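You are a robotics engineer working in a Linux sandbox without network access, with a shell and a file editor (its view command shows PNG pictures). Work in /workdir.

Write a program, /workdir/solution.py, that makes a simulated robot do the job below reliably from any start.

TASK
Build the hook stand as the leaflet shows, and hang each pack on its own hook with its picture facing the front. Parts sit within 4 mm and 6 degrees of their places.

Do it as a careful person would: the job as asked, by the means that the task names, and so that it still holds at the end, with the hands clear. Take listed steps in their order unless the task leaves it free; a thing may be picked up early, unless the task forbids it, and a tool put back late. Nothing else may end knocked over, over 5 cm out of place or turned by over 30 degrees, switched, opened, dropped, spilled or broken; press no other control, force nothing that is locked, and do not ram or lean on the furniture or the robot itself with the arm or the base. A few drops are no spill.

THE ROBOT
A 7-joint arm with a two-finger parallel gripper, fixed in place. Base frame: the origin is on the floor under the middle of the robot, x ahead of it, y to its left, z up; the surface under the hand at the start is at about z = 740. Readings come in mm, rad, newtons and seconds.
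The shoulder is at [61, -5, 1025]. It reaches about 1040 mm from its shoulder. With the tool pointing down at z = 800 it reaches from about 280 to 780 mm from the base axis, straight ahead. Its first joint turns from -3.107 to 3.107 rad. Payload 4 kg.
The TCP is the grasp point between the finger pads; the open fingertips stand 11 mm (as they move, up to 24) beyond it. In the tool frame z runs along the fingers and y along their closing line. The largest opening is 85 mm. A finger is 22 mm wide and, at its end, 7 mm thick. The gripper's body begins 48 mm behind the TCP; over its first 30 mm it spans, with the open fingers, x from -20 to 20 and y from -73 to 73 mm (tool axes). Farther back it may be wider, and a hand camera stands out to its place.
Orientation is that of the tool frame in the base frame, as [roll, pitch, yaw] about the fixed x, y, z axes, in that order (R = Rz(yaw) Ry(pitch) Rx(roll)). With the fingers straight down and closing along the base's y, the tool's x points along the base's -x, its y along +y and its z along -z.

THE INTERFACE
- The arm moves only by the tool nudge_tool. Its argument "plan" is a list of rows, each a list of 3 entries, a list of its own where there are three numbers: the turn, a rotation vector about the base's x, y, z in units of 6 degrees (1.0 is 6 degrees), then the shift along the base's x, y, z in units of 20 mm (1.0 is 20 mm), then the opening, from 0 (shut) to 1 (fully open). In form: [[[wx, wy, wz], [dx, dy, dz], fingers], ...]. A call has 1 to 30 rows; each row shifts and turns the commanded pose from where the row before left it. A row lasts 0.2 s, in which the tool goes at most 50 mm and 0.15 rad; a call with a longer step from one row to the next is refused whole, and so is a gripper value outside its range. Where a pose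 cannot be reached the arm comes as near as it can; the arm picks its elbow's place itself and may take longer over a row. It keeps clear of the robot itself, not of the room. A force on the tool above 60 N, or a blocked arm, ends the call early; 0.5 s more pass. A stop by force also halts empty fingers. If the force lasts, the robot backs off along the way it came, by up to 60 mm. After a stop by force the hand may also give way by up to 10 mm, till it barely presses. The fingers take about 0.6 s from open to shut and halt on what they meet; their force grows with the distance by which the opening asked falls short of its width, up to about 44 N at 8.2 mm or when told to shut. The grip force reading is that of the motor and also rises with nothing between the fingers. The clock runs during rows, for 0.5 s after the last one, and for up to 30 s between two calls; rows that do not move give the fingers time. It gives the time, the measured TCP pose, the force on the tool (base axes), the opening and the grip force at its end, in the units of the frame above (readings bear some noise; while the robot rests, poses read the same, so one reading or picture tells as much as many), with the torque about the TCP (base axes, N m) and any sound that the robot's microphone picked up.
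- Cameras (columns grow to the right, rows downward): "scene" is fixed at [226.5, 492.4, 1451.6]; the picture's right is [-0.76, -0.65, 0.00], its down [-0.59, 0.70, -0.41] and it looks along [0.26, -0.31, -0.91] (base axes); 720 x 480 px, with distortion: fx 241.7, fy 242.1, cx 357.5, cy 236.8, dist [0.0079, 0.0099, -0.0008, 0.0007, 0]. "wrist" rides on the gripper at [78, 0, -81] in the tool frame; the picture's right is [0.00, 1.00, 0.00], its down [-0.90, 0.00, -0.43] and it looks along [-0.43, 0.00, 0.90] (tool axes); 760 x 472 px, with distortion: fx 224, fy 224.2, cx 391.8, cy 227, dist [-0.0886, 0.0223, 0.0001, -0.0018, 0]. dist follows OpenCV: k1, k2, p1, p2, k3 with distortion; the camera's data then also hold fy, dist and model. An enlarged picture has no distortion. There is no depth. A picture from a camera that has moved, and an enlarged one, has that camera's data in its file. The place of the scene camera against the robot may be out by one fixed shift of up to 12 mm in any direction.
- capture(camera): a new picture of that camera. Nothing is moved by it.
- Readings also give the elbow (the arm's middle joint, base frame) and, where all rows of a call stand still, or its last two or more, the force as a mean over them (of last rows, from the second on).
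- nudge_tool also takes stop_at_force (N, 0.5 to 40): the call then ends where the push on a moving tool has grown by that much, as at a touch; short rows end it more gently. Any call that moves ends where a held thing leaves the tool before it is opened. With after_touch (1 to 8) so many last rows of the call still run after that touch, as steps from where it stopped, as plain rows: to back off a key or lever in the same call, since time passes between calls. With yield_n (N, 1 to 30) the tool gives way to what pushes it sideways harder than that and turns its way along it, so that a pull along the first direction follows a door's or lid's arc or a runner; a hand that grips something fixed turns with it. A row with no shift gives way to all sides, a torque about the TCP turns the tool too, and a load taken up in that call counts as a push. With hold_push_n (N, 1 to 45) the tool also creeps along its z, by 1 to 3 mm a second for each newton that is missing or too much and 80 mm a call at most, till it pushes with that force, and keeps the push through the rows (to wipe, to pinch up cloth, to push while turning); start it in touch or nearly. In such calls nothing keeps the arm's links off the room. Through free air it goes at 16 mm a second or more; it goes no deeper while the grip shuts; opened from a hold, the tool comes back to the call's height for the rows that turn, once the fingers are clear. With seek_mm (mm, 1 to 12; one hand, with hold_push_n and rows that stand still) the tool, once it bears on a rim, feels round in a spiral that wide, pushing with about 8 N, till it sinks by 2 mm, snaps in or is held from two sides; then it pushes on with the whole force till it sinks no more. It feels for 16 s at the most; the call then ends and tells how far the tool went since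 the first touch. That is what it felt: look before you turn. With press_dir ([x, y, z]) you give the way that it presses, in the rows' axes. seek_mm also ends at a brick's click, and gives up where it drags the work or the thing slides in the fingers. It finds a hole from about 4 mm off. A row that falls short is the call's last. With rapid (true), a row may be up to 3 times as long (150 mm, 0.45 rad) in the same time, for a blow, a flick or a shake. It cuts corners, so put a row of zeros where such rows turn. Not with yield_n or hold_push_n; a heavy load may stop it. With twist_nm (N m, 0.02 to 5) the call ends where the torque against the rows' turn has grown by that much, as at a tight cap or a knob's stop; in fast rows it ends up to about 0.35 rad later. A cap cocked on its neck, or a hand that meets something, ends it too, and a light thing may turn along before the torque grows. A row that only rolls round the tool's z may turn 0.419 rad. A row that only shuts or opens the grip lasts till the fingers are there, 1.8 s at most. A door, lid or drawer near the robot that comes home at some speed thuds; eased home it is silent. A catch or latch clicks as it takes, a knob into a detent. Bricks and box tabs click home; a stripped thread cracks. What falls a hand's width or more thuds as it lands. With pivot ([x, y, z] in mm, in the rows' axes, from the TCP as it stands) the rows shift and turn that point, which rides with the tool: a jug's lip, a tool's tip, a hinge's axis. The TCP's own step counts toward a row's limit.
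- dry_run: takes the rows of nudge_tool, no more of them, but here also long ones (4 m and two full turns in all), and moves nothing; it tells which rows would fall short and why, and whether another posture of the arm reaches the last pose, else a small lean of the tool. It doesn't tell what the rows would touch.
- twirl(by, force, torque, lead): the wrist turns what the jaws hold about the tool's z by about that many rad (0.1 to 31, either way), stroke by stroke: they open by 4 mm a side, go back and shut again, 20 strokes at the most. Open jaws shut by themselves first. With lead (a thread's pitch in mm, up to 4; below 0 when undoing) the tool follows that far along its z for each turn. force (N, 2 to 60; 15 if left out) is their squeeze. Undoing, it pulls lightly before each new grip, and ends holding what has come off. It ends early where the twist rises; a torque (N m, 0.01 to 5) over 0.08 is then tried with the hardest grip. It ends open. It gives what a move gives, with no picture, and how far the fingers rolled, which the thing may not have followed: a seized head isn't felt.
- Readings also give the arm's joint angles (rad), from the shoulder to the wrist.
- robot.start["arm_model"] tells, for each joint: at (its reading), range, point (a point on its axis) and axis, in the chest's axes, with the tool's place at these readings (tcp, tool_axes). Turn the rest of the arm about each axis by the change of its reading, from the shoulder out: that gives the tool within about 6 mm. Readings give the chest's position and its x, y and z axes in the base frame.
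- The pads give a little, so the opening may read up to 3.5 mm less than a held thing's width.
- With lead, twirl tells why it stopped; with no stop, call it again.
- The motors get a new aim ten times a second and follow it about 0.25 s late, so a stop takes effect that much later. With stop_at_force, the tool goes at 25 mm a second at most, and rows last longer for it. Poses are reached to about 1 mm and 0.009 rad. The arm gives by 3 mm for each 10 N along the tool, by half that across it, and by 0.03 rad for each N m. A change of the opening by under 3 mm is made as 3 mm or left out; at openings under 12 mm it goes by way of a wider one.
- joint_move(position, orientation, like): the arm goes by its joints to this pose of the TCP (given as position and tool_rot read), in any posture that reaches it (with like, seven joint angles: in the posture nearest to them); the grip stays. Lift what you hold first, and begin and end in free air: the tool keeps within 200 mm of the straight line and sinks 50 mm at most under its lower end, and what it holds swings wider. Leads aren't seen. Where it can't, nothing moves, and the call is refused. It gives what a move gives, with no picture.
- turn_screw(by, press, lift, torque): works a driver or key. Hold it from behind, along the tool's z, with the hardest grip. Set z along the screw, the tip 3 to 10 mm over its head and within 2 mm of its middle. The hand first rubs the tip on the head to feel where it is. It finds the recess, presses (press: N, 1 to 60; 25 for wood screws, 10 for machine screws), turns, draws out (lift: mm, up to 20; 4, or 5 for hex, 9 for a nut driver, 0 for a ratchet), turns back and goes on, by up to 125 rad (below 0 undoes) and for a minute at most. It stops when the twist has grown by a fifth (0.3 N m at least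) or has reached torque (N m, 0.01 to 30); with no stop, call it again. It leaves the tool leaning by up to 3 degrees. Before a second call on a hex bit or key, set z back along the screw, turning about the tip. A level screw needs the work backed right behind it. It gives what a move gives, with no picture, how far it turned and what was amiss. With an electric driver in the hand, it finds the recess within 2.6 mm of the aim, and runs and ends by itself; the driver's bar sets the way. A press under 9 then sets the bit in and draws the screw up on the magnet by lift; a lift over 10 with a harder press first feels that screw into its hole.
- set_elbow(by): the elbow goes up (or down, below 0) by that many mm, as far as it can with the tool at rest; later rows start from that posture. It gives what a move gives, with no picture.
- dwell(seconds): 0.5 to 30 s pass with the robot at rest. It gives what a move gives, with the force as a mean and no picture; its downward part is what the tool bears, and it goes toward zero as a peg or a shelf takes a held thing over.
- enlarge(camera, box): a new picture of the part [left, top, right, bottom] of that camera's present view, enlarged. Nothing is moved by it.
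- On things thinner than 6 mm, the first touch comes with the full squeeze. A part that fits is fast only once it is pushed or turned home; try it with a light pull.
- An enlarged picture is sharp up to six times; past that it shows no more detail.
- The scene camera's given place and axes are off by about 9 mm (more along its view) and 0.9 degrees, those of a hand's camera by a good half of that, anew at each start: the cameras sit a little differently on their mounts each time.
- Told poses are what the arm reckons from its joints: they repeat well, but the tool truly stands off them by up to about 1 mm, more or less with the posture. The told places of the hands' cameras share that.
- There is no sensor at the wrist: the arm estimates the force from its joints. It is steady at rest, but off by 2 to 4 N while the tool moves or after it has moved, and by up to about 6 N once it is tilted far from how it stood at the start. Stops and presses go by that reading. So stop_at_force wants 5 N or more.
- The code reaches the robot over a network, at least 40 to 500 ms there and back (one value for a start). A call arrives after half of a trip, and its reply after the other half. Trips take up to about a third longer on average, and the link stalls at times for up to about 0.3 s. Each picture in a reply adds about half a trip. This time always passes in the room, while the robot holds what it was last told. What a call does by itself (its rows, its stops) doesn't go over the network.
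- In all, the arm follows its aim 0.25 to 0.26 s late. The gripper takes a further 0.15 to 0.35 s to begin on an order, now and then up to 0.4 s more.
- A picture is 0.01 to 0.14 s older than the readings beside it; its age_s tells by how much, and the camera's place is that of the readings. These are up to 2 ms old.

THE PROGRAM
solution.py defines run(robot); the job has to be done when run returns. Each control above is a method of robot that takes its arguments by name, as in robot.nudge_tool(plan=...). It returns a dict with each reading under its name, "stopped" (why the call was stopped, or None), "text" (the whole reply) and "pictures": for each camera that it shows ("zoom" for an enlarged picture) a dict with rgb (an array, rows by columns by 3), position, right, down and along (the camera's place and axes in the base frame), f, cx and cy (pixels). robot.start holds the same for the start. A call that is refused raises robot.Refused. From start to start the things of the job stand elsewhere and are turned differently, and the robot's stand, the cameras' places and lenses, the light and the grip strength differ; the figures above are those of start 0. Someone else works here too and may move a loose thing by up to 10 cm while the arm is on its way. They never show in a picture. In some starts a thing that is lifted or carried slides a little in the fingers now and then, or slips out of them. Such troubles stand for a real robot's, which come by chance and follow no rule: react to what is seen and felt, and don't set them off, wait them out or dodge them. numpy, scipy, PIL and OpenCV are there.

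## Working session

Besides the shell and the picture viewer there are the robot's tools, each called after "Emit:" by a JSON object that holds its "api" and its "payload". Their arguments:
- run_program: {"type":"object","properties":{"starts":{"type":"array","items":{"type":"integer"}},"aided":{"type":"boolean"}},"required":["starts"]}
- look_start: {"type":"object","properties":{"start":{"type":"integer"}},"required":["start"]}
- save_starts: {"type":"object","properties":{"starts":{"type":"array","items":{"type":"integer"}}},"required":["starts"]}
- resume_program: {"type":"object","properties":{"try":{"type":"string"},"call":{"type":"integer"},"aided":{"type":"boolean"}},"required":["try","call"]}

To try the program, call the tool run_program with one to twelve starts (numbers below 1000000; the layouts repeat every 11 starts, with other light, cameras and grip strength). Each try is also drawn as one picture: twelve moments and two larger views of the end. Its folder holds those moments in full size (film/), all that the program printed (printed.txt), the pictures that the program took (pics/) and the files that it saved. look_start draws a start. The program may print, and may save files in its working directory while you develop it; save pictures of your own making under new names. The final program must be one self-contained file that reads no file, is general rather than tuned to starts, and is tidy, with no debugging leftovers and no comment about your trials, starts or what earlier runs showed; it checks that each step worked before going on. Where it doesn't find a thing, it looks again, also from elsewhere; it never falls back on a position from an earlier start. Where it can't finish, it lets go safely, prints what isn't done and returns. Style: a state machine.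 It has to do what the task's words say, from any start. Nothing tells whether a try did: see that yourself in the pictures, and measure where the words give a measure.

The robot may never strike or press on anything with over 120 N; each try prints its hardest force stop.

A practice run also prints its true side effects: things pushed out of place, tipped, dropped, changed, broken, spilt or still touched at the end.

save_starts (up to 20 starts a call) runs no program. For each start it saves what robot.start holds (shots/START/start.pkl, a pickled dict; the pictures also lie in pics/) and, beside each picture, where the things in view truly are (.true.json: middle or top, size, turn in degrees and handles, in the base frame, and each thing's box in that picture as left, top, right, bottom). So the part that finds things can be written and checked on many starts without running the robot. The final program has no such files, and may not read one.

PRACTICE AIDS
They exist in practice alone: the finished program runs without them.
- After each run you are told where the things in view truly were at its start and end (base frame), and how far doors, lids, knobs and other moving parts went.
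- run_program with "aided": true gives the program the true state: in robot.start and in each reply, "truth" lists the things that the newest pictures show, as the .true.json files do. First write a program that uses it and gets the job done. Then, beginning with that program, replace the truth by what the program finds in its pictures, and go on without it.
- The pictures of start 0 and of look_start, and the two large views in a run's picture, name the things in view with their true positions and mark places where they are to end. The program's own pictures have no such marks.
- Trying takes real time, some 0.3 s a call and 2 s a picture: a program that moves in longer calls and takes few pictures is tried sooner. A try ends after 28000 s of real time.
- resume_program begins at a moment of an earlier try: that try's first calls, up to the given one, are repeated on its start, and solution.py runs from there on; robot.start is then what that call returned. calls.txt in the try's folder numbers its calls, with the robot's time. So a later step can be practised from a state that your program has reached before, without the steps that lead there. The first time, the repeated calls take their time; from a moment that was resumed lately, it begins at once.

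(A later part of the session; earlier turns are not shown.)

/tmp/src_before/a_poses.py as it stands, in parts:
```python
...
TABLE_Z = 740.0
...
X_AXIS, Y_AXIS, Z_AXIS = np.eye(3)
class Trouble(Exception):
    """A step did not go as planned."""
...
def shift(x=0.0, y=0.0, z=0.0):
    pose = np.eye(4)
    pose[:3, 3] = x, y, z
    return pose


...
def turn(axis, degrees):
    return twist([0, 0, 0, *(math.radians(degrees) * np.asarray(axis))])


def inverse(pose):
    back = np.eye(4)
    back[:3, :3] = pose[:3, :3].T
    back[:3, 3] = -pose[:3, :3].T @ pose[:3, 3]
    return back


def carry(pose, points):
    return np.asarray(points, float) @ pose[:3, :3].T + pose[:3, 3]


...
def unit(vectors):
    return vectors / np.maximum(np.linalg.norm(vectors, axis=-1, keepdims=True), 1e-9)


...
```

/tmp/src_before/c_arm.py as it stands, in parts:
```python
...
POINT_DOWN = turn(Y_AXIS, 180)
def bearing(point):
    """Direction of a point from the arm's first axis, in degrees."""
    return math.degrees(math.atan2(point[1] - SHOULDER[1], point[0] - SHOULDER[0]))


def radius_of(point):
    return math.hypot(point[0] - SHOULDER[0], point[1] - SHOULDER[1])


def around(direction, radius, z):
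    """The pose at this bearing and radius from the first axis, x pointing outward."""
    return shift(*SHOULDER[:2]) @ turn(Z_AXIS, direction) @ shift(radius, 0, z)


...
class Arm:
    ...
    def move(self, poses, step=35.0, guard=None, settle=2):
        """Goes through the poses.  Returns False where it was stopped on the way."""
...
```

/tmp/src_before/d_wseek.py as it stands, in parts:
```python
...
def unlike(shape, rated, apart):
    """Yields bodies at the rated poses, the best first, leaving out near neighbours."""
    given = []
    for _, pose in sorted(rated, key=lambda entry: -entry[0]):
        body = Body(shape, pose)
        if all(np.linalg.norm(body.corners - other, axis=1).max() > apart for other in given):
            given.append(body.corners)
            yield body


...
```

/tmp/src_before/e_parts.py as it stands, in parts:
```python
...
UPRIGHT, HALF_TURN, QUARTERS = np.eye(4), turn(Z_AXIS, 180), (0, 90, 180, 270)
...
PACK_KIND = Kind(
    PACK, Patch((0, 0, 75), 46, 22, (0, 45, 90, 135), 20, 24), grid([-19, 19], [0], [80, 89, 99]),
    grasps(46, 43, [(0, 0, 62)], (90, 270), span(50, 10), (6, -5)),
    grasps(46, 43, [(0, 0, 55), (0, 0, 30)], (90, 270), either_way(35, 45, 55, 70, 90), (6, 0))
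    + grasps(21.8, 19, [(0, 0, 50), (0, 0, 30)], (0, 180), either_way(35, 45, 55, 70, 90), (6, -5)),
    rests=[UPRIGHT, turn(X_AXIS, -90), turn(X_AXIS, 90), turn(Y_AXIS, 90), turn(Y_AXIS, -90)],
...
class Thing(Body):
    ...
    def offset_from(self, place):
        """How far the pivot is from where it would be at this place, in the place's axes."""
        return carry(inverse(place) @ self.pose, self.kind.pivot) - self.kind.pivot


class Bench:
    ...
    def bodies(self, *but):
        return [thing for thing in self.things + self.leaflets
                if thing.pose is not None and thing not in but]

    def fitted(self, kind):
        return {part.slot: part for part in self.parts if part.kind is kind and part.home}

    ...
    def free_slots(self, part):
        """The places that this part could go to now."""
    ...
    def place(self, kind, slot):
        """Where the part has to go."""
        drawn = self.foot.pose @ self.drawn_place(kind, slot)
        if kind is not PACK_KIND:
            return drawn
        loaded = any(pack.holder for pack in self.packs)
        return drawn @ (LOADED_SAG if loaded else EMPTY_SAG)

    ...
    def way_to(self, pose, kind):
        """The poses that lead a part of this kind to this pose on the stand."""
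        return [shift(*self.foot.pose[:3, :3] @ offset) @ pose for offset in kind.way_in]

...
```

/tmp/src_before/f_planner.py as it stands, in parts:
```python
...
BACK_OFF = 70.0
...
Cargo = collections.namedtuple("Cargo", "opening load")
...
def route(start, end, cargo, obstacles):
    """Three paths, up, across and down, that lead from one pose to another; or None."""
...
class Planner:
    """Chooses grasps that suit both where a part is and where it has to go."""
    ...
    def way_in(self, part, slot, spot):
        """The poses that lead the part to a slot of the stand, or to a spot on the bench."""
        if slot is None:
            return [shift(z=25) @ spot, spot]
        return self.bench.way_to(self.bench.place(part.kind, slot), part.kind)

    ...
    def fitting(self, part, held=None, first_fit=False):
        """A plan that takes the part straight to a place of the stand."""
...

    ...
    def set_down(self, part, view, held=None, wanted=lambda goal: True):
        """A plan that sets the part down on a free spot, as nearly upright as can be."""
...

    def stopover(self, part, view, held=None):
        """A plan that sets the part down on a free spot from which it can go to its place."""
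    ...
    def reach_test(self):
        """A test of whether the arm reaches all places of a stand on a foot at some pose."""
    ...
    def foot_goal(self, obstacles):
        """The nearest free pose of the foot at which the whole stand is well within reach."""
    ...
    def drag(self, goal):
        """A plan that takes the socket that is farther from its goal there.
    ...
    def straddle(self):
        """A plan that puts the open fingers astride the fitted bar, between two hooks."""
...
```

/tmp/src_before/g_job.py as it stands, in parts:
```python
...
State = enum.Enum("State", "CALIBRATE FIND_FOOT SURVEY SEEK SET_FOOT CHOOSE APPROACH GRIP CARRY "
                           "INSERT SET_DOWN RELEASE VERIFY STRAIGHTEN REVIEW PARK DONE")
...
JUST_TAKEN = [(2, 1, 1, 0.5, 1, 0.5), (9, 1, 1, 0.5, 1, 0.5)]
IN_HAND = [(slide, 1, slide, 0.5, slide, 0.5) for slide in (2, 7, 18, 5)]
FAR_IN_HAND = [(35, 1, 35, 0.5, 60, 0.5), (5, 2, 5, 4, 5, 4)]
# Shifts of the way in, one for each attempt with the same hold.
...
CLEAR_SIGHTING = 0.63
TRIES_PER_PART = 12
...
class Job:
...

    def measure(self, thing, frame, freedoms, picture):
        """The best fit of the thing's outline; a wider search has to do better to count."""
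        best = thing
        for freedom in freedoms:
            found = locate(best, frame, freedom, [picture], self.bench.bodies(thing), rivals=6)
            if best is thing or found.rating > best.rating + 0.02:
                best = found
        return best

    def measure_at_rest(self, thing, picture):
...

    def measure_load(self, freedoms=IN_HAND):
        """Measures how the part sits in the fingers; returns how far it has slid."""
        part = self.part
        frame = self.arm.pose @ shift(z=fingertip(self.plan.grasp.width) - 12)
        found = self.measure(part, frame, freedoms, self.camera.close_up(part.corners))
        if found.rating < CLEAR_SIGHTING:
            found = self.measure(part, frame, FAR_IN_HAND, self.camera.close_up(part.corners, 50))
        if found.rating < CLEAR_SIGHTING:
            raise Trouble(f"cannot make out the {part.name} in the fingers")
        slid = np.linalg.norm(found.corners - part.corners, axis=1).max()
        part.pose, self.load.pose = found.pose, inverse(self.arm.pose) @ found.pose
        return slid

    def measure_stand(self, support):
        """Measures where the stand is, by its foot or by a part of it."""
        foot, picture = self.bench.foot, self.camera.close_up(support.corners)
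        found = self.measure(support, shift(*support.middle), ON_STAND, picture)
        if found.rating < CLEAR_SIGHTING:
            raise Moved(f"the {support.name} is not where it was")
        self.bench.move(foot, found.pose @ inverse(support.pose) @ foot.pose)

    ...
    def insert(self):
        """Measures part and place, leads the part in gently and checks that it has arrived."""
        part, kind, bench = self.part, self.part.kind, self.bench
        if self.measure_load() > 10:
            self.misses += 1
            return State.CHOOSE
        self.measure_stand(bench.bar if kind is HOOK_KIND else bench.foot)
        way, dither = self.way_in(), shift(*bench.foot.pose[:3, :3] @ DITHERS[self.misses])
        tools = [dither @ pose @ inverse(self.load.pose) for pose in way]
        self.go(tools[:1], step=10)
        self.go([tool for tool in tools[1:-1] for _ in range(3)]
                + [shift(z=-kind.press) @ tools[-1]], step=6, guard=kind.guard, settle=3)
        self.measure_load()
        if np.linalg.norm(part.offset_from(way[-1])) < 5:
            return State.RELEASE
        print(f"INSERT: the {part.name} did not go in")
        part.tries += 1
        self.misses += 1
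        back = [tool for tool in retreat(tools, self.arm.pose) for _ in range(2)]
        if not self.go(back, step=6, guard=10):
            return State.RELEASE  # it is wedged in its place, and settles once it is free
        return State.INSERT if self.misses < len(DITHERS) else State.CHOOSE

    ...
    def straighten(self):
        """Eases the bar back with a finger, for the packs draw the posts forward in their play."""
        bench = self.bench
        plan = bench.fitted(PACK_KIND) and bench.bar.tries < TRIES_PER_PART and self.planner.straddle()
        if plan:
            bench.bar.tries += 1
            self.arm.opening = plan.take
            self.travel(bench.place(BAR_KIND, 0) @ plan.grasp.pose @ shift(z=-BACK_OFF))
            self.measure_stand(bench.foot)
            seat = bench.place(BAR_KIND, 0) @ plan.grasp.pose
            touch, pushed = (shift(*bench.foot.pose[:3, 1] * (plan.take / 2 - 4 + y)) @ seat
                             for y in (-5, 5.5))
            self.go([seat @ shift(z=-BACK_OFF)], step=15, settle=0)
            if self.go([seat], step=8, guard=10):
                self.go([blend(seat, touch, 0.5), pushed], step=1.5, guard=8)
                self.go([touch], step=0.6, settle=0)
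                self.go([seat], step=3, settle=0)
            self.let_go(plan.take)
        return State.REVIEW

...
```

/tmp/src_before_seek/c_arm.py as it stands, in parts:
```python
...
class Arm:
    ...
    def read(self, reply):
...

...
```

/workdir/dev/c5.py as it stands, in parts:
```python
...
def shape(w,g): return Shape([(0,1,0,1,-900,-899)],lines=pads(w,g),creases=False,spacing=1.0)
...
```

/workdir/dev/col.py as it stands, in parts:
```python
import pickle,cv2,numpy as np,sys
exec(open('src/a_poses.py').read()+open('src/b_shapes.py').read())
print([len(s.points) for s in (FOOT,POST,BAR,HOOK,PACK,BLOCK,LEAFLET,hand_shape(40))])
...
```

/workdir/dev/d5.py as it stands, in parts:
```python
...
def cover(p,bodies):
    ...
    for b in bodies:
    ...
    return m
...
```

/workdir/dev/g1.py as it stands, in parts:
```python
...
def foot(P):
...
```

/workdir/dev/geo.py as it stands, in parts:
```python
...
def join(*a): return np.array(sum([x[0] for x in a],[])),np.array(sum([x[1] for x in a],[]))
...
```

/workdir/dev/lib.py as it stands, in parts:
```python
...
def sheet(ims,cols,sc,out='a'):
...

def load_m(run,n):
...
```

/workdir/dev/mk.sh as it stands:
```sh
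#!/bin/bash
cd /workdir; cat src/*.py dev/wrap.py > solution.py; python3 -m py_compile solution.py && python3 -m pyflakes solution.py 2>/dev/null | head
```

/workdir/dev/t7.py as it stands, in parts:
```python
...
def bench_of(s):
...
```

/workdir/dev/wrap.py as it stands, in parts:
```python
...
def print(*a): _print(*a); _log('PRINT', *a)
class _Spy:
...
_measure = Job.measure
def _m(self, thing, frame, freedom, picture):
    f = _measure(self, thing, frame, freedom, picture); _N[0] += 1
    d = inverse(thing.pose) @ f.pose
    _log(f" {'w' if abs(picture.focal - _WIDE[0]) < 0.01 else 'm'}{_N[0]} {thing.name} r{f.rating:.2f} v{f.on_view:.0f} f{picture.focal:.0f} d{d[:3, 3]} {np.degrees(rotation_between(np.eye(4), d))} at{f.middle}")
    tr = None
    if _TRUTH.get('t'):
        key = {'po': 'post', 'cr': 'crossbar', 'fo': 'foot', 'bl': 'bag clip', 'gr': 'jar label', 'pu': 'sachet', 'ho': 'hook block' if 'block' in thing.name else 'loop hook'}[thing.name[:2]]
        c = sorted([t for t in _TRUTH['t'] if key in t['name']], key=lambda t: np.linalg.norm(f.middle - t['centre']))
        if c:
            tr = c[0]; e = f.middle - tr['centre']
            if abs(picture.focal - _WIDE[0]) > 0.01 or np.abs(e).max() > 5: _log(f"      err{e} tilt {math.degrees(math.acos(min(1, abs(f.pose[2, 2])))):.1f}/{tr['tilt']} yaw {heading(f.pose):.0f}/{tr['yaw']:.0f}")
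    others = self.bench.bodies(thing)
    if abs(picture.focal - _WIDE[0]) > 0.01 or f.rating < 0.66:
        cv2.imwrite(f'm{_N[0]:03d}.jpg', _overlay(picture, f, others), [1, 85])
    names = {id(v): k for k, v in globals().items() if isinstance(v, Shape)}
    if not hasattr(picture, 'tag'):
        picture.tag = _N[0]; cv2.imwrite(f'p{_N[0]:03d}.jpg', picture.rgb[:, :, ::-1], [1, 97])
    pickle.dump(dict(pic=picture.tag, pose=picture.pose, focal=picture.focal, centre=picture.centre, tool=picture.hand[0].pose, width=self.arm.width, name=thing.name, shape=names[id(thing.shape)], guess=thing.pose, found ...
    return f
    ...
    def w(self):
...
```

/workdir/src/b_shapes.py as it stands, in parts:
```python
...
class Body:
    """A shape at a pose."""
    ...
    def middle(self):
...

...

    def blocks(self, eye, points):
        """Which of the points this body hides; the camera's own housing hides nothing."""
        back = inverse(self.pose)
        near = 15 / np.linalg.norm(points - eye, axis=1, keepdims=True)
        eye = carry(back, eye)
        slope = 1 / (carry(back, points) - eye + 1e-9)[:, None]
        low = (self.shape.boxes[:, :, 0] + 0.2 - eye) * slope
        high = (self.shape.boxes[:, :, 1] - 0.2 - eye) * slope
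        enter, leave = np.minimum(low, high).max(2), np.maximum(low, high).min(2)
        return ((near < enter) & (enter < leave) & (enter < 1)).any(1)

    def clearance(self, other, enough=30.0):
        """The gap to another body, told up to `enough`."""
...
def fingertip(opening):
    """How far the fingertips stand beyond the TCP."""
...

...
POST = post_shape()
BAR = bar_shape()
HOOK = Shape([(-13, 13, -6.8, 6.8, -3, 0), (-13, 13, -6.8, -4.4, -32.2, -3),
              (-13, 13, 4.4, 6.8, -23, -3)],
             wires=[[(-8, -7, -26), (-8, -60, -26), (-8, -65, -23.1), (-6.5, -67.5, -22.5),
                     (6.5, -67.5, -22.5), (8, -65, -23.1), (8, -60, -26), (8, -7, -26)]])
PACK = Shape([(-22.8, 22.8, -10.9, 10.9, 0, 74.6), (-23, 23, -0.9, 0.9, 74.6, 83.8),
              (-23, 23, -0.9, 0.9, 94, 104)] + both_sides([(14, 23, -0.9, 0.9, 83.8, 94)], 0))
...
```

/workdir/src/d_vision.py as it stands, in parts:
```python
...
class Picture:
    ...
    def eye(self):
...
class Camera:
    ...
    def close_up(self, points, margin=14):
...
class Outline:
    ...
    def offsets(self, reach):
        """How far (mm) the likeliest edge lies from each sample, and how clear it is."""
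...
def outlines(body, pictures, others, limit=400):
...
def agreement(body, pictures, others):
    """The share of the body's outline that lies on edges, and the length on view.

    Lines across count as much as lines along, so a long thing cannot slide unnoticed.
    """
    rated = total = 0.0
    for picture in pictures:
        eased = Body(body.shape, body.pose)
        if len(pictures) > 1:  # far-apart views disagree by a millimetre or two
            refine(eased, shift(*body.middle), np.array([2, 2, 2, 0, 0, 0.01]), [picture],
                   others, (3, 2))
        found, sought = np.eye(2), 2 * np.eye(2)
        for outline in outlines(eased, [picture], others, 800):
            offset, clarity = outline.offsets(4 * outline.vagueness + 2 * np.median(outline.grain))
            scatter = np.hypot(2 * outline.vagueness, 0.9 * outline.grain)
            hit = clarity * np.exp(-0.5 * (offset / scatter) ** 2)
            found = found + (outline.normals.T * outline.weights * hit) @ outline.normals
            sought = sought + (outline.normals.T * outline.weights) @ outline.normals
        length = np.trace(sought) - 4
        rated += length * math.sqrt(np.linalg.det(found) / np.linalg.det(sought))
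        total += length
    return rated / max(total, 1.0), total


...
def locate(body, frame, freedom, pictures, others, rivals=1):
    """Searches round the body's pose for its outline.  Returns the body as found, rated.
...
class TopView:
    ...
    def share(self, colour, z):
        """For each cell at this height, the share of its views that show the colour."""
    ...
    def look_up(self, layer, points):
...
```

```bash
cd /workdir && ls -la /tmp/b2_* && cat > dev/b3.py <<'E'
import pickle,sys,numpy as np,collections
np.set_printoptions(precision=1,suppress=True,linewidth=200)
R=[r for k in (0,1) for r in pickle.load(open(f'/tmp/b2_{sys.argv[1]}_{k}.pkl','rb'))]
R.sort(key=lambda r:r['c'][:2])
def show(r): print(r['c'][0][2:],r['c'][1],r['c'][2],r['c'][3],r['c'][4],r['c'][5],'g',r['gerr'],' | '.join(f"r{s['r']:.2f} v{s['v']:.0f} {s['err']}" for s in r['st']))
if __name__=='__main__':
    F=[r for r in R if r['shape']=='FOOT']
    for kind in 'mw':
        G=[r for r in F if r['c'][2]==kind]
        rt=np.array([r['st'][0]['r'] for r in G]); e=np.array([np.linalg.norm(r['st'][0]['err'][:2]) for r in G]); eo=np.array([np.linalg.norm(r['old'][1][:2]) for r in G])
        print(kind,len(G),'rating',np.percentile(rt,[0,5,50,95])*100,'old',np.percentile([r['old'][0] for r in G],[0,5,50,95])*100,'err',np.percentile(e,[50,90,98,100]),'old',np.percentile(eo,[50,90,98,100]))
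        for r in G:
            if r['st'][0]['r']<0.7 or max(np.linalg.norm(s['err'][:2]) for s in r['st'])>(3 if kind=='m' else 4.5): show(r)
E
python3 dev/b3.py all
```

```text
-rw-r--r-- 1 agent agent 440480 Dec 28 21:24 /tmp/b2_all_0.pkl
-rw-r--r-- 1 agent agent 430027 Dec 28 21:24 /tmp/b2_all_1.pkl
m 93 rating [65.5 71.4 84.6 92.6] old [57.3 65.5 83.1 90.9] err [1.2 2.  2.5 2.8] old [1.1 2.  4.3 6.9]
0_start5 68 m foot INSERT 1 g [0.  0.9 0. ] r0.70 v1620 [-0.1  0.3  0. ] | r0.70 v1620 [-0.1  0.3  0. ]
1_start9 4 m foot SET_FOOT 3 g [-1.2 -1.1 -0. ] r0.65 v2305 [-0.8 -0.4 -0. ] | r0.65 v2305 [-0.8 -0.4 -0. ]
1_start9 8 m foot SET_FOOT 3 g [-1.2 -1.1 -0. ] r0.69 v2300 [-0.8 -0.4 -0. ] | r0.68 v2300 [-0.8 -0.4 -0. ]
1_start9 12 m foot SET_FOOT 3 g [-1.2 -1.1 -0. ] r0.69 v2300 [-0.8 -0.4 -0. ] | r0.69 v2300 [-0.8 -0.4 -0. ]
w 150 rating [65.7 77.2 87.  92.7] old [62.  69.9 83.6 92.2] err [1.2 2.1 2.8 5.9] old [1.2 2.3 3.3 5.9]
6_start4 3 w foot CARRY 0 g [0.1 1.5 0. ] r0.82 v1171 [3.8 4.5 0. ]
1_start3 91 w foot CARRY 0 g [-0.6 -1.1  0. ] r0.66 v832 [0.2 0.3 0. ]
```

```bash
cd /workdir && cat > dev/a2.py <<'E'
exec(open('/workdir/dev/lib.py').read())
ims=[]
for a in sys.argv[1:]:
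    run,n=a.split(':'); d=load_m(run,int(n)); f=locate(d['body'],d['frame'],d['freedom'][0],[d['picture']],d['oth'],6); print(a,f.rating,f.on_view)
    im=d['picture'].rgb[:,:,::-1].copy()
    for o in outlines(f,[d['picture']],d['oth'],800):
        off,cl=o.offsets(4*o.vagueness+2*np.median(o.grain)); hit=cl*np.exp(-0.5*(off/np.hypot(2*o.vagueness,0.9*o.grain))**2)
        for u,h,c in zip(o.pixels,hit,cl): cv2.circle(im,(int(u[0]*8),int(u[1]*8)),9,(0,255,0) if h>0.7 else (255,0,0) if c<0.7 else (0,0,255),-1,8,3)
        print(np.median(o.grain), np.percentile(np.abs(off/o.grain),[25,50,75]))
    ims.append(im)
sheet(ims,2,1.0)
E
python3 dev/a2.py 021_start9:4 020_start5:68
```

```text
021_start9:4 0.6547480166513527 2305.0865623919944
0.44320130428368 [0.35 0.94 1.93]
020_start5:68 0.6994503399530697 1620.300265173335
0.4588918994178016 [0.12 0.43 1.25]
```

View /workdir/v/a.jpg

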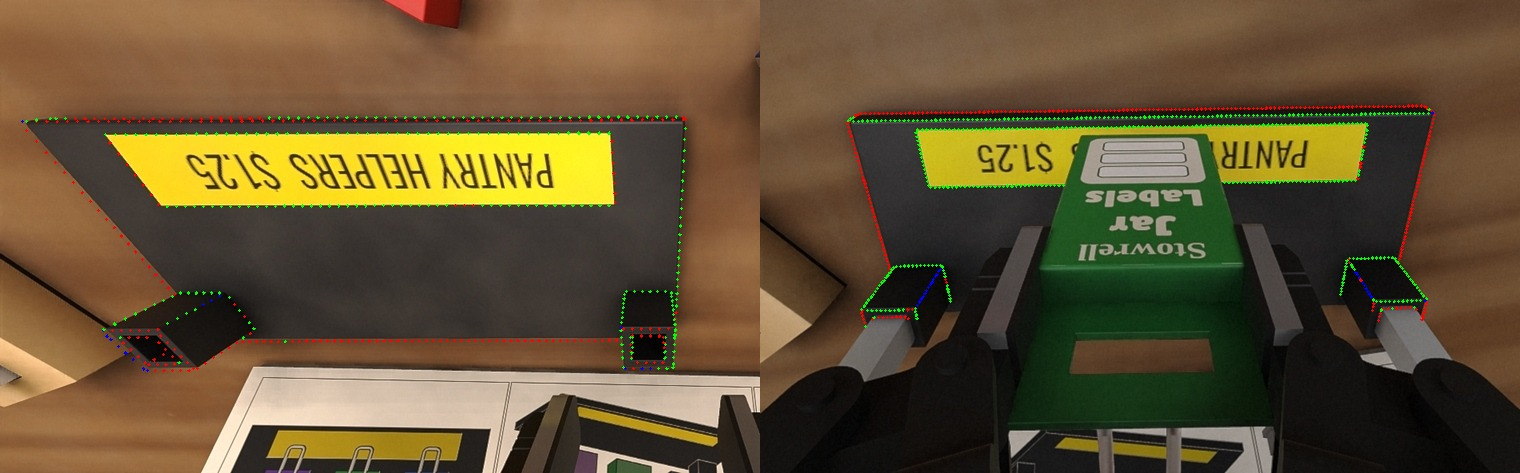

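```bash
cd /workdir && cat > dev/b4.py <<'E'
exec(open('/workdir/dev/b3.py').read().split("if __name__")[0])
H=[r for r in R if r['inhand']]
n=np.linalg.norm
print('AFTER insertion')
A=[r for r in H if r['c'][5]>0 and r['c'][4]=='INSERT']
for sh in ('POST','BAR','HOOK','PACK'):
    G=[r for r in A if r['shape']==sh and n(r['gerr'])<4.5]
    print(sh,len(G),'r',np.percentile([r['st'][0]['r']*100 for r in G],[0,5,25,50]),'v',np.percentile([r['st'][0]['v'] for r in G],[0,5,25,50]))
for r in A:
    if r['st'][0]['r']<0.62 or n(r['gerr'])>=4.5: show(r)
print('BEFORE')
A=[r for r in H if r['c'][5]==0]
for sh in ('POST','BAR','HOOK','PACK'):
    G=[r for r in A if r['shape']==sh and n(r['gerr'])<4.5]
    print(sh,len(G),'r',np.percentile([r['st'][0]['r']*100 for r in G],[0,5,25,50]),'v',np.percentile([r['st'][0]['v'] for r in G],[0,5,25,50]))
for r in A:
    if r['st'][0]['r']<0.68 or n(r['gerr'])>=4.5 or max(s['r'] for s in r['st'])>r['st'][0]['r']+0.02: show(r)
E
python3 dev/b4.py all
```

```text
AFTER insertion
POST 23 r [72.2 76.4 82.3 83.8] v [114.3 125.2 137.6 152.1]
BAR 11 r [74.7 77.8 81.9 84.9] v [411.7 414.  423.9 444.7]
HOOK 32 r [68.3 70.4 78.7 80.6] v [189.7 206.7 222.7 234.5]
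PACK 36 r [35.1 56.  78.1 84.7] v [163.3 175.8 229.  344.8]
6_start0 71 m blue pack INSERT 2 g [-0.8  1.2 -0.1] r0.35 v345 [-0.3  1.1 -1.9] | r0.85 v348 [-0.7  1.4 -0.7] | r0.78 v346 [-0.7  1.6 -0.1]
1_start10 89 m purple pack INSERT 2 g [-0.1 -0.2 -0.5] r0.62 v207 [-0.5 -0.9 -1.1] | r0.61 v207 [-0.5 -0.9 -1. ] | r0.62 v207 [-0.4 -0.9 -1. ]
1_start10 93 m purple pack INSERT 2 g [-0.7 -0.2 -1.4] r0.57 v226 [-0.6 -0.4 -1.5] | r0.59 v223 [-0.8 -0.5 -1.8] | r0.58 v226 [-0.7 -0.4 -1.7]
1_start10 97 m purple pack INSERT 2 g [-0.6 -1.1 -0.6] r0.61 v263 [-0.7 -1.4 -0.9] | r0.61 v263 [-0.7 -1.5 -1. ] | r0.65 v158 [ 0.1 -0.2 -6.8]
1_start10 118 m blue pack INSERT 2 g [-0.4 -0.5 -1.1] r0.56 v247 [-0.5 -0.8 -1.5] | r0.56 v247 [-0.5 -0.8 -1.4] | r0.69 v158 [ 0.4  0.1 -6.7]
1_start10 121 m blue pack INSERT 2 g [-1.1 -1.  -1.3] r0.55 v230 [-2.2 -2.6 -4.1] | r0.67 v101 [  0.3   0.6 -10.2] | r0.74 v147 [-0.5 -0.6 -6.7]
1_start9 22 m post 1 INSERT 2 g [-0.3  0.4 -5.7] r0.64 v202 [-0.8 -0.1 -6. ] | r0.74 v210 [-2.2 -1.6 -4.7] | r0.76 v209 [-1.9 -1.3 -4. ]
1_start9 25 m post 1 INSERT 2 g [-2.2 -1.9 -4.4] r0.70 v175 [-1.3 -0.9 -4.7] | r0.71 v195 [-4.3 -4.7 -4.6] | r0.73 v207 [-0.4 -0.1 -5.7]
BEFORE
POST 23 r [77.3 78.3 85.7 87.4] v [142.6 154.3 179.2 187. ]
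BAR 11 r [74.8 76.2 81.  84.1] v [411.8 414.  419.8 447.2]
HOOK 32 r [72.3 74.7 75.9 78.2] v [230.  246.8 268.9 277.1]
PACK 35 r [73.5 81.7 84.6 87.3] v [311.4 315.6 340.8 363.5]
6_start0 85 m purple pack INSERT 0 g [-1.5  0.8 -0.7] r0.82 v311 [-1.   1.  -1.1] | r0.85 v312 [-1.2  0.9 -0.8] | r0.85 v311 [-1.2  0.9 -0.7]
6_start2 38 m hook 3 INSERT 0 g [ 2.3 -1.8 -1.1] r0.78 v268 [ 0.6 -0.7 -0.5] | r0.78 v270 [-0.2  0.4  1.3] | r0.81 v266 [ 0.6 -0.8 -0.6]
6_start3 41 m hook 3 INSERT 0 g [ 0.2 -0.7 -0.3] r0.76 v274 [-0.9  0.6 -1.5] | r0.79 v264 [-0.3  0.2 -1. ] | r0.79 v263 [-0.2  0.2 -1. ]
6_start3 66 m purple pack INSERT 0 g [ 0.  -0.5  5.1] r0.63 v408 [0.1 0.2 1.1] | r0.83 v410 [ 0.4  0.8 -0.2] | r0.87 v408 [ 0.3  0.4 -0.2]
6_start6 38 m hook 3 INSERT 0 g [ 0.1  0.2 -0.2] r0.79 v264 [-0.5 -0.3 -0.9] | r0.80 v264 [-0.4 -0.6 -1.3] | r0.83 v262 [-0.4 -0.7 -1.6]
6_start6 47 m hook 2 INSERT 0 g [-0.3 -0.  -0.4] r0.79 v269 [-0.5 -1.2 -1.3] | r0.80 v264 [-0.8 -0.7 -0.8] | r0.81 v266 [-0.7 -0.9 -0.9]
1_start10 42 m hook 3 INSERT 0 g [ 0.5  0.4 -0.3] r0.78 v290 [ 1.1  0.1 -1.1] | r0.78 v292 [ 1.5 -0.3 -1.5] | r0.81 v271 [ 1.5 -0.3 -1.6]
1_start10 50 m hook 2 INSERT 0 g [ 2.  -0.2 -0.8] r0.79 v289 [ 2.1  0.3 -1.3] | r0.81 v283 [ 2.2  0.3 -1.3] | r0.84 v272 [ 2.2  0.4 -1.2]
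1_start10 91 m purple pack INSERT 0 g [-0.1 -1.  -7.4] r0.52 v341 [-0.2 -0.6 -5.2] | r0.84 v373 [-0.2 -0.5 -0.8] | r0.85 v373 [-0.2 -0.5 -0.9]
1_start10 95 m purple pack INSERT 0 g [-0.8 -0.4 -7.6] r0.57 v369 [-0.5 -0.2 -6.8] | r0.86 v373 [-0.5 -0.3 -1.2] | r0.86 v373 [-0.5 -0.3 -1.2]
1_start10 98 m purple pack INSERT 0 g [ -2.2  -3.1 -14.8] r0.47 v255 [  0.9   0.7 -17.7] | r0.46 v263 [  2.5   2.2 -20. ] | r0.44 v229 [ -9.  -11.1   5.1]
1_start10 103 m purple pack INSERT 0 g [  3.2   2.1 -10.6] r0.45 v258 [  4.2   3.2 -13.6] | r0.49 v248 [  4.6   3.6 -17.4] | r0.53 v296 [  4.8   3.8 -33.9]
1_start10 116 m blue pack INSERT 0 g [-1.  -0.5  7.2] r0.47 v373 [-1.2 -0.8  4. ] | r0.85 v371 [-0.9 -0.2 -1.7] | r0.85 v371 [-1.  -0.6 -2.2]
1_start10 119 m blue pack INSERT 0 g [ 0.  -0.  -7.2] r0.51 v339 [ 0.2 -0.  -5.1] | r0.86 v371 [-0.8 -1.  -2. ] | r0.88 v371 [-0.8 -0.7 -1.6]
1_start10 122 m blue pack INSERT 0 g [ -5.5  -3.9 -27.5] r0.49 v274 [ -8.6  -6.  -28.2] | r0.57 v334 [ -5.8  -4.2 -24.6] | r0.55 v341 [ -1.3  -1.8 -17.9]
1_start10 133 m purple pack INSERT 0 g [-0.1 -0.3 18.2] r0.39 v356 [ 0.   0.2 18.4] | r0.47 v282 [ 2.   2.3 11.8] | r0.87 v362 [-0.5 -0.2 -1.1]
1_start3 42 m hook 3 INSERT 0 g [-0.5 -0.6  2.7] r0.76 v282 [-0.1 -0.8  0. ] | r0.78 v285 [-1.6  0.2 -2.1] | r0.78 v286 [-1.6  0.2 -2.2]
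1_start7 49 m hook 2 INSERT 0 g [-0.6 -1.1  0.7] r0.75 v291 [ 0.1 -1.5  1.3] | r0.79 v279 [-1.3 -1.  -0.3] | r0.80 v284 [-0.9 -1.2 -0.1]
1_start8 33 m hook 3 INSERT 0 g [-0.8  0.4 10.5] r0.66 v272 [ 0.2 -1.   8.4] | r0.84 v290 [-2.5  1.6 -1.4] | r0.85 v292 [-2.5  1.6 -1.5]
1_start9 20 m post 1 INSERT 0 g [-0.8  0.1 -5.7] r0.76 v218 [-0.9  0.  -5.7] | r0.77 v211 [-2.2 -1.3 -4.5] | r0.78 v211 [-2.1 -1.1 -4.2]
1_start9 23 m post 1 INSERT 0 g [-2.3 -1.7 -4.3] r0.76 v209 [-2.3 -1.7 -4.3] | r0.77 v209 [-2.2 -1.6 -4.1] | r0.78 v208 [-1.8 -1.2 -3.2]
```

```bash
cd /workdir && ls runs/021_start9/survey*; tail -25 runs/021_start9/log.txt | cut -c1-260; ls runs/021_start9/s0*.jpg; cp $(ls runs/021_start9/s0*.jpg | tail -1) v/a.jpg
```

```text
runs/021_start9/survey104.pkl
runs/021_start9/survey134.pkl
runs/021_start9/survey15.pkl
runs/021_start9/survey28.pkl
runs/021_start9/survey42.pkl
runs/021_start9/survey55.pkl
   #130 t343 nudge n8 gNone p[ 247.5  398.4 1270.5] F[-1.1  1.   0.3] w84.8 f0.1 dq1.07 e12 
   #131 t345 set_e n0 gNone p[ 246.8  398.5 1270.7] F[-0.4 -0.3 -0.6] w84.8 f0.0 dq0.21 e12 
   #133 t348 nudge n9 gNone p[ 412.8  263.9 1270. ] F[-2.3  2.  -1. ] w84.8 f0.1 dq0.03 e11 
   TRUE [('stand foo', [349, 614, 761], -45, 0), ('square po', [416, 650, 747], -133, 90), ('square po', [455, 557, 827], 45, 0), ('crossbar', [286, 463, 752], -72, 0), ('loop hook', [499, 407, 771], -116, 1), ('bag clip ', [177, 695, 792], -95, 0), ('loop hoo
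   [('foot', [348.0, 613.0, 761.0], -45), ('hook block', [504.0, 390.0, 763.0], -116), ('crossbar', [284.0, 462.0, 753.0], 108), ('blue pack', [175.0, 694.0, 792.0], 85), ('green pack', [182.0, 798.0, 792.0], 139), ('purple pack', [160.0, 598.0, 792.0], 53), (
CHOOSE post 2
SEEK post 2
   #135 t356 nudge n18 gNone p[384.7 544.3 945.6] F[-0.3  0.5  0.6] w84.8 f0.1 dq0.00 e53 
   #136 t359 nudge n6 g15 p[384.9 544.2 888.1] F[-0.8 -0.9  2.2] w84.8 f0.1 dq0.00 e71 
   #138 t362 nudge n11 gNone p[297.4 701.1 959.7] F[-1.5  1.2  1. ] w84.8 f0.0 dq0.03 e51 
   #139 t366 nudge n6 g15 p[298.  700.9 893. ] F[-0.6  0.7  2.2] w84.8 f0.1 dq0.03 e70 
   #141 t370 nudge n18 gNone p[295.9 542.5 959.6] F[ 0.3  2.3 -1.2] w84.8 f0.0 dq0.34 e52 
   #142 t376 nudge n8 g15 p[295.9 542.5 841.5] F[-1.8  0.5  0.5] w84.8 f0.0 dq0.34 e16 
 seek34 post 2 spot [400.7 659.2 748. ] n3 r0.83 at [415.3 649.7 746.4] tilt 90 [([416.0, 650.0, 747.0], 90)]
  cpu 33.8
CHOOSE post 2
STRAIGHTEN 
REVIEW 
   #144 t410 nudge n14 gNone p[462.4 505.  954.5] F[0.  0.7 1.2] w84.8 f0.1 dq0.31 e38 
 m35 post 1 r0.89 v131 f968 d[-0.2 -0.3  0.4] [-0.2 -0.1  0.2] at[454.  556.6 827.4]
      err[-1.  -0.4  0.4] tilt 0.3/0 yaw -45/45
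PARK 
   #146 t415 nudge n18 gNone p[ 335.1  344.3 1269.4] F[0.  1.3 1.3] w84.8 f0.0 dq0.21 e12 
   TRUE [('stand foo', [349, 614, 761], -45, 0), ('square po', [416, 650, 747], -133, 90), ('square po', [455, 557, 827], 45, 0), ('crossbar', [286, 463, 752], -72, 0), ('loop hook', [499, 407, 771], -116, 1), ('bag clip ', [177, 695, 792], -95, 0), ('loop hoo
PRINT Not in place: post 2, crossbar, hook 1, hook 2, hook 3, blue pack, green pack, purple pack
runs/021_start9/s030.jpg
runs/021_start9/s034.jpg
```

View /workdir/v/a.jpg

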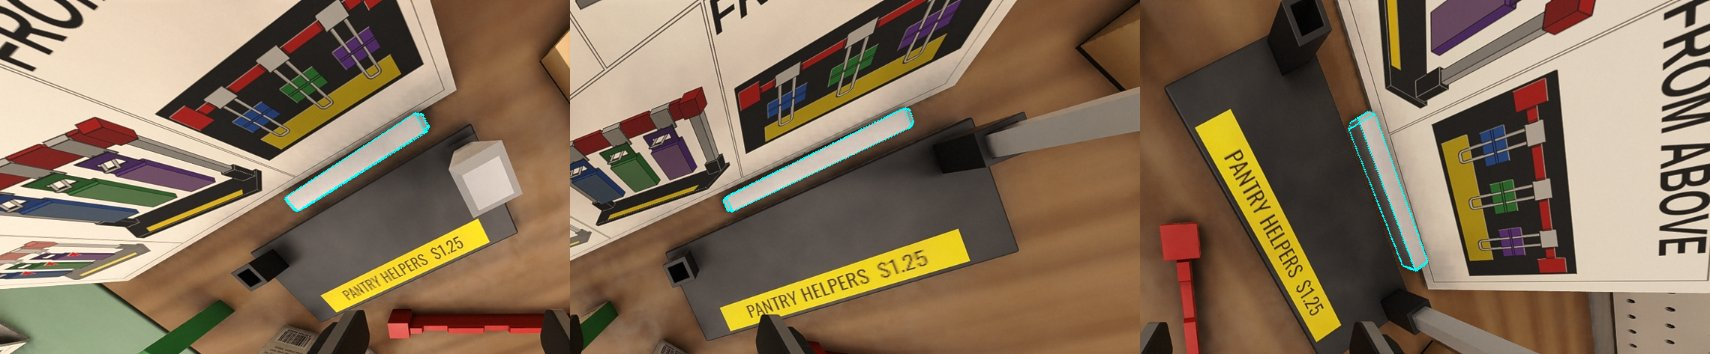

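```bash
cd /workdir && python3 - <<'E'
s=open('src/d_vision.py').read()
s=s.replace('''            scatter = np.hypot(2 * outline.vagueness, 0.9 * outline.grain)
''','''            scatter = np.hypot(max(2 * outline.vagueness, body.shape.radius / 240),
                               0.9 * outline.grain)
''')
open('src/d_vision.py','w').write(s)
s=open('src/b_shapes.py').read()
s=s.replace('''    def blocks(self, eye, points):''','''    def distance_to(self, other):
        """How far the corners are, at most, from those of a body of the same shape."""
        return np.linalg.norm(self.corners - other.corners, axis=1).max()

    def blocks(self, eye, points):''')
open('src/b_shapes.py','w').write(s)
s=open('src/d_wseek.py').read()
s=s.replace('''        if all(np.linalg.norm(body.corners - other, axis=1).max() > apart for other in given):
            given.append(body.corners)
''','''        if all(body.distance_to(other) > apart for other in given):
            given.append(body)
''')
open('src/d_wseek.py','w').write(s)
s=open('src/g_job.py').read()
s=s.replace('''IN_HAND = [(slide, 1, slide, 0.5, slide, 0.5) for slide in (2, 7, 18, 5)]
''','''IN_HAND = [(slide, 1, slide, 0.5, swing, 0.5)
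           for slide, swing in ((2, 2), (7, 5), (22, 3), (14, 18), (5, 5))]
''')
s=s.replace('''    def measure(self, thing, frame, freedoms, picture):
        """The best fit of the thing's outline; a wider search has to do better to count."""
        best = thing
        for freedom in freedoms:
            found = locate(best, frame, freedom, [picture], self.bench.bodies(thing), rivals=6)
            if best is thing or found.rating > best.rating + 0.02:
                best = found
        return best
''','''    def measure(self, thing, frame, freedoms, picture, enough=1.0):
        """The best fit of the thing's outline; the farther off it is, the better it has to be."""
        best = thing
        for freedom in freedoms:
            found = locate(best, frame, freedom, [picture], self.bench.bodies(thing), rivals=6)
            if best is thing or found.merit > best.merit + 0.13 * min(found.distance_to(best), 8):
                best = found
            if best.rating > enough:
                break
        return best
''')
old=s[s.index('    def measure_load('):s.index('    def measure_stand(')]
new='''    def measure_in_hand(self, freedoms, margin=14, enough=1.0):
        pads = self.arm.pose @ shift(z=fingertip(self.plan.grasp.width) - 12)
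        picture = self.camera.close_up(self.part.corners, margin)
        return self.measure(self.part, pads, freedoms, picture, enough)

    def measure_load(self, freedoms=IN_HAND):
        """Measures how the part sits in the fingers; returns how far it has slid."""
        part, found = self.part, self.measure_in_hand(freedoms)
        if found.rating < CLEAR_SIGHTING:
            found = self.measure_in_hand(FAR_IN_HAND, margin=50)
        if found.rating < CLEAR_SIGHTING:
            raise Trouble(f"cannot make out the {part.name} in the fingers")
        slid = found.distance_to(part)
        part.pose, self.load.pose = found.pose, inverse(self.arm.pose) @ found.pose
        return slid

    def has_arrived(self, place, enough):
        """Whether the part is at this place, going by the arm and by what can still be seen."""
        if np.linalg.norm(self.part.offset_from(place)) > 5:
            return False
        found = self.measure_in_hand(IN_HAND[:2], enough=enough)
        return found.rating > enough and found.distance_to(self.part) < 8

'''
s=s.replace(old,new)
s=s.replace('''        if self.measure_load() > 10:
            self.misses += 1
            return State.CHOOSE
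        self.measure_stand(''','''        slid = self.measure_load()
        if slid > 10:
            self.misses += 1
            return State.CHOOSE
        self.measure_stand(''')
s=s.replace('''        self.measure_load()
        if np.linalg.norm(part.offset_from(way[-1])) < 5:
            return State.RELEASE
''','''        # The stand hides much of the part now; a hold that has stood a first attempt is trusted.
        if self.has_arrived(way[-1], 0.45 if self.misses and slid < 3 else 0.62):
            return State.RELEASE
''')
s=s.replace('''        plan = bench.fitted(PACK_KIND) and bench.bar.tries < TRIES_PER_PART and self.planner.straddle()
''','''        loaded = bench.fitted(PACK_KIND) and bench.bar.tries < TRIES_PER_PART
        plan = loaded and self.planner.straddle()
''')
open('src/g_job.py','w').write(s)
s=open('dev/wrap.py').read()
s=s.replace("def _m(self, thing, frame, freedom, picture):\n    f = _measure(self, thing, frame, freedom, picture)","def _m(self, thing, frame, freedom, picture, *a):\n    f = _measure(self, thing, frame, freedom, picture, *a)")
open('dev/wrap.py','w').write(s)
E
bash dev/mk.sh; grep -h "left the tool" -B2 runs/0[12]*/log.txt | grep -v '^--' | cut -c1-150 | head -40
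```

```text
 m31 crossbar r0.89 v608 f221 d[ 0.4  0.3 -0.4] [-0.  -0.1  0.2] at[275.3 405.4 753. ]
      err[ 0.3 -0.6  0. ] tilt 0.1/0 yaw 150/-30
   #94 t260 nudge n5 g14 p[275.9 405.8 788.6] F[-1.   0.5 -0.8] w0.0 f17.2 dq0.07 e40 stopped in row 5: the held thing left the tool; the commanded po
   #151 t348 nudge n8 g14 p[602.6 251.8 833.9] F[-1.1  0.3 -2.2] w13.9 f22.2 dq0.23 e93 
CARRY hook 1
   #152 t350 nudge n20 gNone p[602.9 251.  958.7] F[-1.   0.3  0.5] w0.0 f17.4 dq0.26 e64 stopped in row 6: the held thing left the tool; the commande
   #25 t64 nudge n8 g14 p[516.5 281.6 930.9] F[-0.8  1.6 -1.6] w14.8 f36.9 dq0.34 e92 
CARRY post 1
   #26 t70 nudge n30 gNone p[ 353.6  530.7 1081. ] F[-0.1  1.6  1.1] w0.0 f29.7 dq0.51 e18 stopped in row 24: the held thing left the tool; the comman
  plan blue pack slot 0 lean 5 cost 15.0 w46 open 0/68 
CARRY blue pack
   #286 t763 nudge n21 gNone p[ 371.8  383.6 1176.7] F[0.2 0.7 1.8] w42.8 f0.0 dq0.12 e37 stopped in row 8: the held thing left the tool; the commande
   #155 t351 nudge n5 g14 p[102.  687.8 837.8] F[0.4 0.1 0.9] w45.6 f4.7 dq0.85 e27 
CARRY purple pack
   #156 t353 nudge n30 gNone p[101.  679.  951.2] F[-0.5 -0.6  0.5] w43.1 f0.0 dq0.84 e7 stopped in row 5: the held thing left the tool; the commanded
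   #95 t229 nudge n8 g14 p[549.6 492.5 929.1] F[ 0.   0.1 -2. ] w14.8 f42.2 dq0.12 e31 
CARRY post 2
   #96 t232 nudge n18 gNone p[ 429.5  579.2 1077.6] F[-0.5  1.7  0. ] w0.0 f34.8 dq0.21 e8 stopped in row 11: the held thing left the tool; the comman
   #124 t324 nudge n30 gNone p[ 430.7  583.  1073.3] F[ 0.7 -0.9 -2. ] w14.8 f42.5 dq0.24 e37 
   #125 t330 nudge n30 gNone p[ 358.9  646.8 1074.2] F[-0.2 -0.6 -0.7] w14.8 f43.0 dq0.06 e19 
   #126 t333 nudge n29 gNone p[ 331.6  666.2 1074.4] F[-0.3  0.5 -1.2] w0.0 f34.5 dq0.14 e12 stopped in row 11: the held thing left the tool; the comm
```

Emit:
{"api": "run_program", "payload": {"starts": [9], "aided": true}}

```text
start 9: the program ran to its end; ended at 680 s after 286 calls; force stops 0; side effects: none; picture: runs/022_start9/film.png
truly, at the start (base frame, mm): stand foot middle [349.0, 614.0, 761.0], turned -45.0 degrees; square post middle [556.0, 491.0, 823.0], turned -26.0 degrees; square post middle [534.0, 448.0, 823.0], turned -26.0 degrees; crossbar middle [286.0, 463.0, 752.0], turned -72.0 degrees; loop hook middle [499.0, 407.0, 771.0], turned -116.0 degrees; bag clip pack middle [177.0, 695.0, 792.0], turned -95.0 degrees; loop hook middle [473.0, 355.0, 771.0], turned -116.0 degrees; jar label pack middle [184.0, 799.0, 792.0], turned -41.0 degrees; loop hook middle [448.0, 303.0, 771.0], turned -116.0 degrees; drying sachet pack middle [161.0, 598.0, 792.0], turned -128.0 degrees; hook block middle [506.0, 390.0, 762.0], turned -116.0 degrees
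truly, at the end (base frame, mm): stand foot middle [359.0, 574.0, 761.0], turned -44.0 degrees; square post middle [300.0, 679.0, 827.0], turned -44.0 degrees; square post middle [465.0, 519.0, 827.0], turned 46.0 degrees; crossbar middle [382.0, 599.0, 895.0], turned 136.0 degrees; loop hook middle [309.0, 627.0, 887.0], turned -44.0 degrees; bag clip pack middle [308.0, 625.0, 836.0], turned -44.0 degrees; loop hook middle [361.0, 577.0, 887.0], turned -44.0 degrees; jar label pack middle [359.0, 574.0, 836.0], turned -45.0 degrees; loop hook middle [413.0, 526.0, 887.0], turned -44.0 degrees; drying sachet pack middle [411.0, 525.0, 836.0], turned -44.0 degrees
CARRY: the crossbar has left the fingers
The stand is complete.
```

```bash
cd /workdir && python3 dev/brief.py 022 | cut -c1-220; cat > dev/cover.py <<'E'
exec(open('/workdir/dev/t7.py').read().split("if __name__")[0])
from scipy.spatial import ConvexHull
COM={id(POST):(0,0,0),id(BAR):(0,0,12),id(PACK):(0,0,38),id(HOOK):(0,-12,-17)}
def rests(shape):
    H=ConvexHull(shape.points); com=np.array(COM[id(shape)],float); rng=np.random.default_rng(0); out=[]
    for d in unit(rng.normal(size=(150,3))):
        for k in range(400):
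            h=(shape.points[H.vertices]-com)@d; w=np.exp((h-h.max())/0.15); p=(w@(shape.points[H.vertices]-com))/w.sum()
            d=unit(d-0.004*unit(p-(p@d)*d)*min(1,np.linalg.norm(p-(p@d)*d))*(6 if k<300 else 0.5))
        out.append(d)
    return out
RESTS={}
def fallen(part,xy,rng,B):
    if id(part.shape) not in RESTS: RESTS[id(part.shape)]=rests(part.shape)
    for _ in range(200):
        d=RESTS[id(part.shape)][rng.integers(150)]; T=np.eye(4); T[:3,:3]=Rotation.align_vectors([[0,0,-1]],[d])[0].as_matrix()
        b=Body(part.shape,turn(Z_AXIS,rng.uniform(0,360))@T); at=xy+rng.normal(size=2)*35
        b.pose=shift(*(at-b.middle[:2]),TABLE_Z-b.lowest)@b.pose
        loc=carry(inverse(B.foot.pose),b.middle)
        if abs(loc[0])<120 and abs(loc[1])<45: b.pose=shift(z=10.05)@b.pose
        wood=B.view.look_up(B.view.wood,b.corners)
        if all(b.clearance(o)>=0 for o in B.bodies(part)) and radius_of(b.middle)>330: return b.pose,d
    return None,None
def samples():
    out=[]
    for s in range(11):
        B=bench_of(s); B.view.wood=B.view.share('wood',TABLE_Z); Pl=Planner(B); rng=np.random.default_rng(s)
        if not Pl.reach_test()(B.foot.pose,6):
            g=Pl.foot_goal(B.bodies(B.foot))
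            for k in range(2): B.move(B.foot,Pl.drag(g).spot)
        for step in B.steps:
            for k in range(len(step)):
                parts=sorted([p for p in step if not p.home],key=lambda p:(p.slot!=1,radius_of(p.middle)))
                plan=None
                for part in parts:
                    plan=Pl.fitting(part)
                    if plan: break
                slot=plan.slot if plan else B.free_slots(part)[0]; goal=B.place(part.kind,slot)
                a,b=part.middle[:2],Body(part.shape,B.way_to(goal,part.kind)[0]).middle[:2]
                for j in range(3):
                    u=np.clip(rng.uniform(-0.25,1.25),0,1); pose,d=fallen(part,a+u*(b-a),rng,B)
                    if pose is not None:
                        out.append(dict(s=s,name=part.name,u=u,down=d,state=[(t.name,pose if t is part else t.pose,None if t is part else t.holder and t.holder.name,t.slot,t.home) for t in B.things]))
                part.pose=goal; part.slot=slot; part.holder=B.foot; part.home=True
    return out
_B={}
def restore(c):
    if c['s'] not in _B: _B[c['s']]=bench_of(c['s'])
    B=_B[c['s']]; N={t.name:t for t in B.things}
    for n,p,h,slot,home in c['state']:
        t=N[n]; t.pose=p; t.holder=N.get(h); t.slot=slot; t.home=home; t.tries=0; t.facing_known=True
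    N[c['name']].tries=1
    return B,N[c['name']]
def routes(B,part,plan,Pl):
    g=plan.grasp; pose=part.pose@plan.twin; w=Pl.way_in(part,plan.slot,plan.spot)
    a=route(around(bearing(B.foot.middle),440,1100)@HALF_TURN@POINT_DOWN,pose@g.pose@shift(z=-BACK_OFF),Cargo(plan.take,None),B.bodies())
    b=route(shift(z=part.kind.lift)@pose@g.pose,w[0]@g.pose,Cargo(g.width,Body(part.shape,inverse(g.pose))),B.bodies(part))
    return ('' if a else '!hover')+('' if b else '!carry')
def chain(c):
    B,part=restore(c); Pl=Planner(B); line=[]
    for k in range(4):
        for how,f in (('fit',Pl.fitting),('stop',lambda p:Pl.stopover(p,B.view)),('down',lambda p:Pl.set_down(p,B.view))):
            plan=f(part)
            if plan: break
        if not plan: return line+['NONE']
        line.append(how+routes(B,part,plan,Pl))
        if how=='fit': return line
        part.pose=plan.spot
    return line+['LOOP']
if __name__=='__main__':
    if sys.argv[1]=='make': S=samples(); pickle.dump(S,open('/workdir/dev/cover.pkl','wb')); print(len(S)); sys.exit()
    S=pickle.load(open('/workdir/dev/cover.pkl','rb')); idx=range(int(sys.argv[1]),len(S),2) if len(sys.argv)==2 else map(int,sys.argv[2:])
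    for i in idx:
        c=S[i]; t0=time.time(); r=chain(c); B,part=restore(c)
        print(i,c['s'],c['name'],'>'.join(r),f"r{radius_of(part.middle):.0f}",'down',c['down'].round(1),'foot',carry(inverse(B.foot.pose),part.middle).round(),'near',[(getattr(o,'name','leaf'),round(part.clearance(o))) for o in B.bodies(part) if part.clearance(o)<20],f'{time.time()-t0:.0f}s',flush=True)
E
export OMP_NUM_THREADS=1; time python3 dev/cover.py make; (python3 dev/cover.py 0 > /tmp/cov0.txt 2>&1 &); (python3 dev/cover.py 1 > /tmp/cov1.txt 2>&1 &); sleep 240; cat /tmp/cov?.txt | wc -l
```

```text
===== 022_start9
[SET_FOOT purple pack]  #24 t64 nudge n11 g25 p[292.5 680. 782.3] F[-11.4 8.7 0.4] w24.1 f43.1 dq0.84 e21 
[CARRY crossbar]  #94 t221 nudge n30 gNone p[304.9 511.8 990.5] F[-1.1 -1.1 0.5] w0.0 f34.2 dq0.45 e30 stopped in row 20: the held thing left the tool
[CARRY crossbar] PRINT CARRY: the crossbar has left the fingers
[SEEK crossbar]  seek37 crossbar spot [318.3 528. 775. ] n3 r0.89 at [317.4 499. 761.2] tilt 5 [([318.0, 499.0, 761.0], 5)]
[SEEK crossbar]  cpu 44.9
[INSERT crossbar]  m44 crossbar r0.94 v325 f240 d[-0.8 -0.1 -6. ] [-0.1 0.1 -0.1] err[-0.2 0.2 -1.3] tilt 0.0/0 yaw -44/136
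[INSERT green pack]  m84 green pack r0.89 v349 f454 d[ 0.5 -0.7 -37.7] [-0.5 -0.2 -0.1] err[-0.1 0.8 -1.9] tilt 0.7/1 yaw -44/-45
[GRIP purple pack]  m98 purple pack r0.90 v342 f572 d[ 0.1 -1.5 -2.4] [ 1.2 -0.1 0. ] err[-2.6 0.4 -2.8] tilt 1.1/0 yaw -128/-128
[INSERT purple pack]  m103 purple pack r0.90 v155 f576 d[-0.1 -1. -2.2] [1.2 0. 0. ] err[-2.7 -2. -3.2] tilt 1.1/0 yaw -44/-44
[VERIFY purple pack]  m104 purple pack r0.70 v176 f901 d[ 0.1 1.2 -2.9] [ 0.2 -0.1 0.1] err[-0.7 -0.9 -3.1] tilt 0.2/1 yaw -44/-44
[PARK] PRINT The stand is complete.
END ba(-72,1,96 y0 t1) cr(-1,34,155 y0 t3) dr(71,1,96 y0 t1) ja(0,0,96 y-1 t1) lo(-1,4,147 y0 t5) lo(-73,3,147 y0 t5) lo(72,3,147 y0 t5) sq(-115,35,87 y0 t0) sq(114,34,87 y0 t0)
297
165
real	0m33.693s
user	0m33.386s
sys	0m0.268s
```

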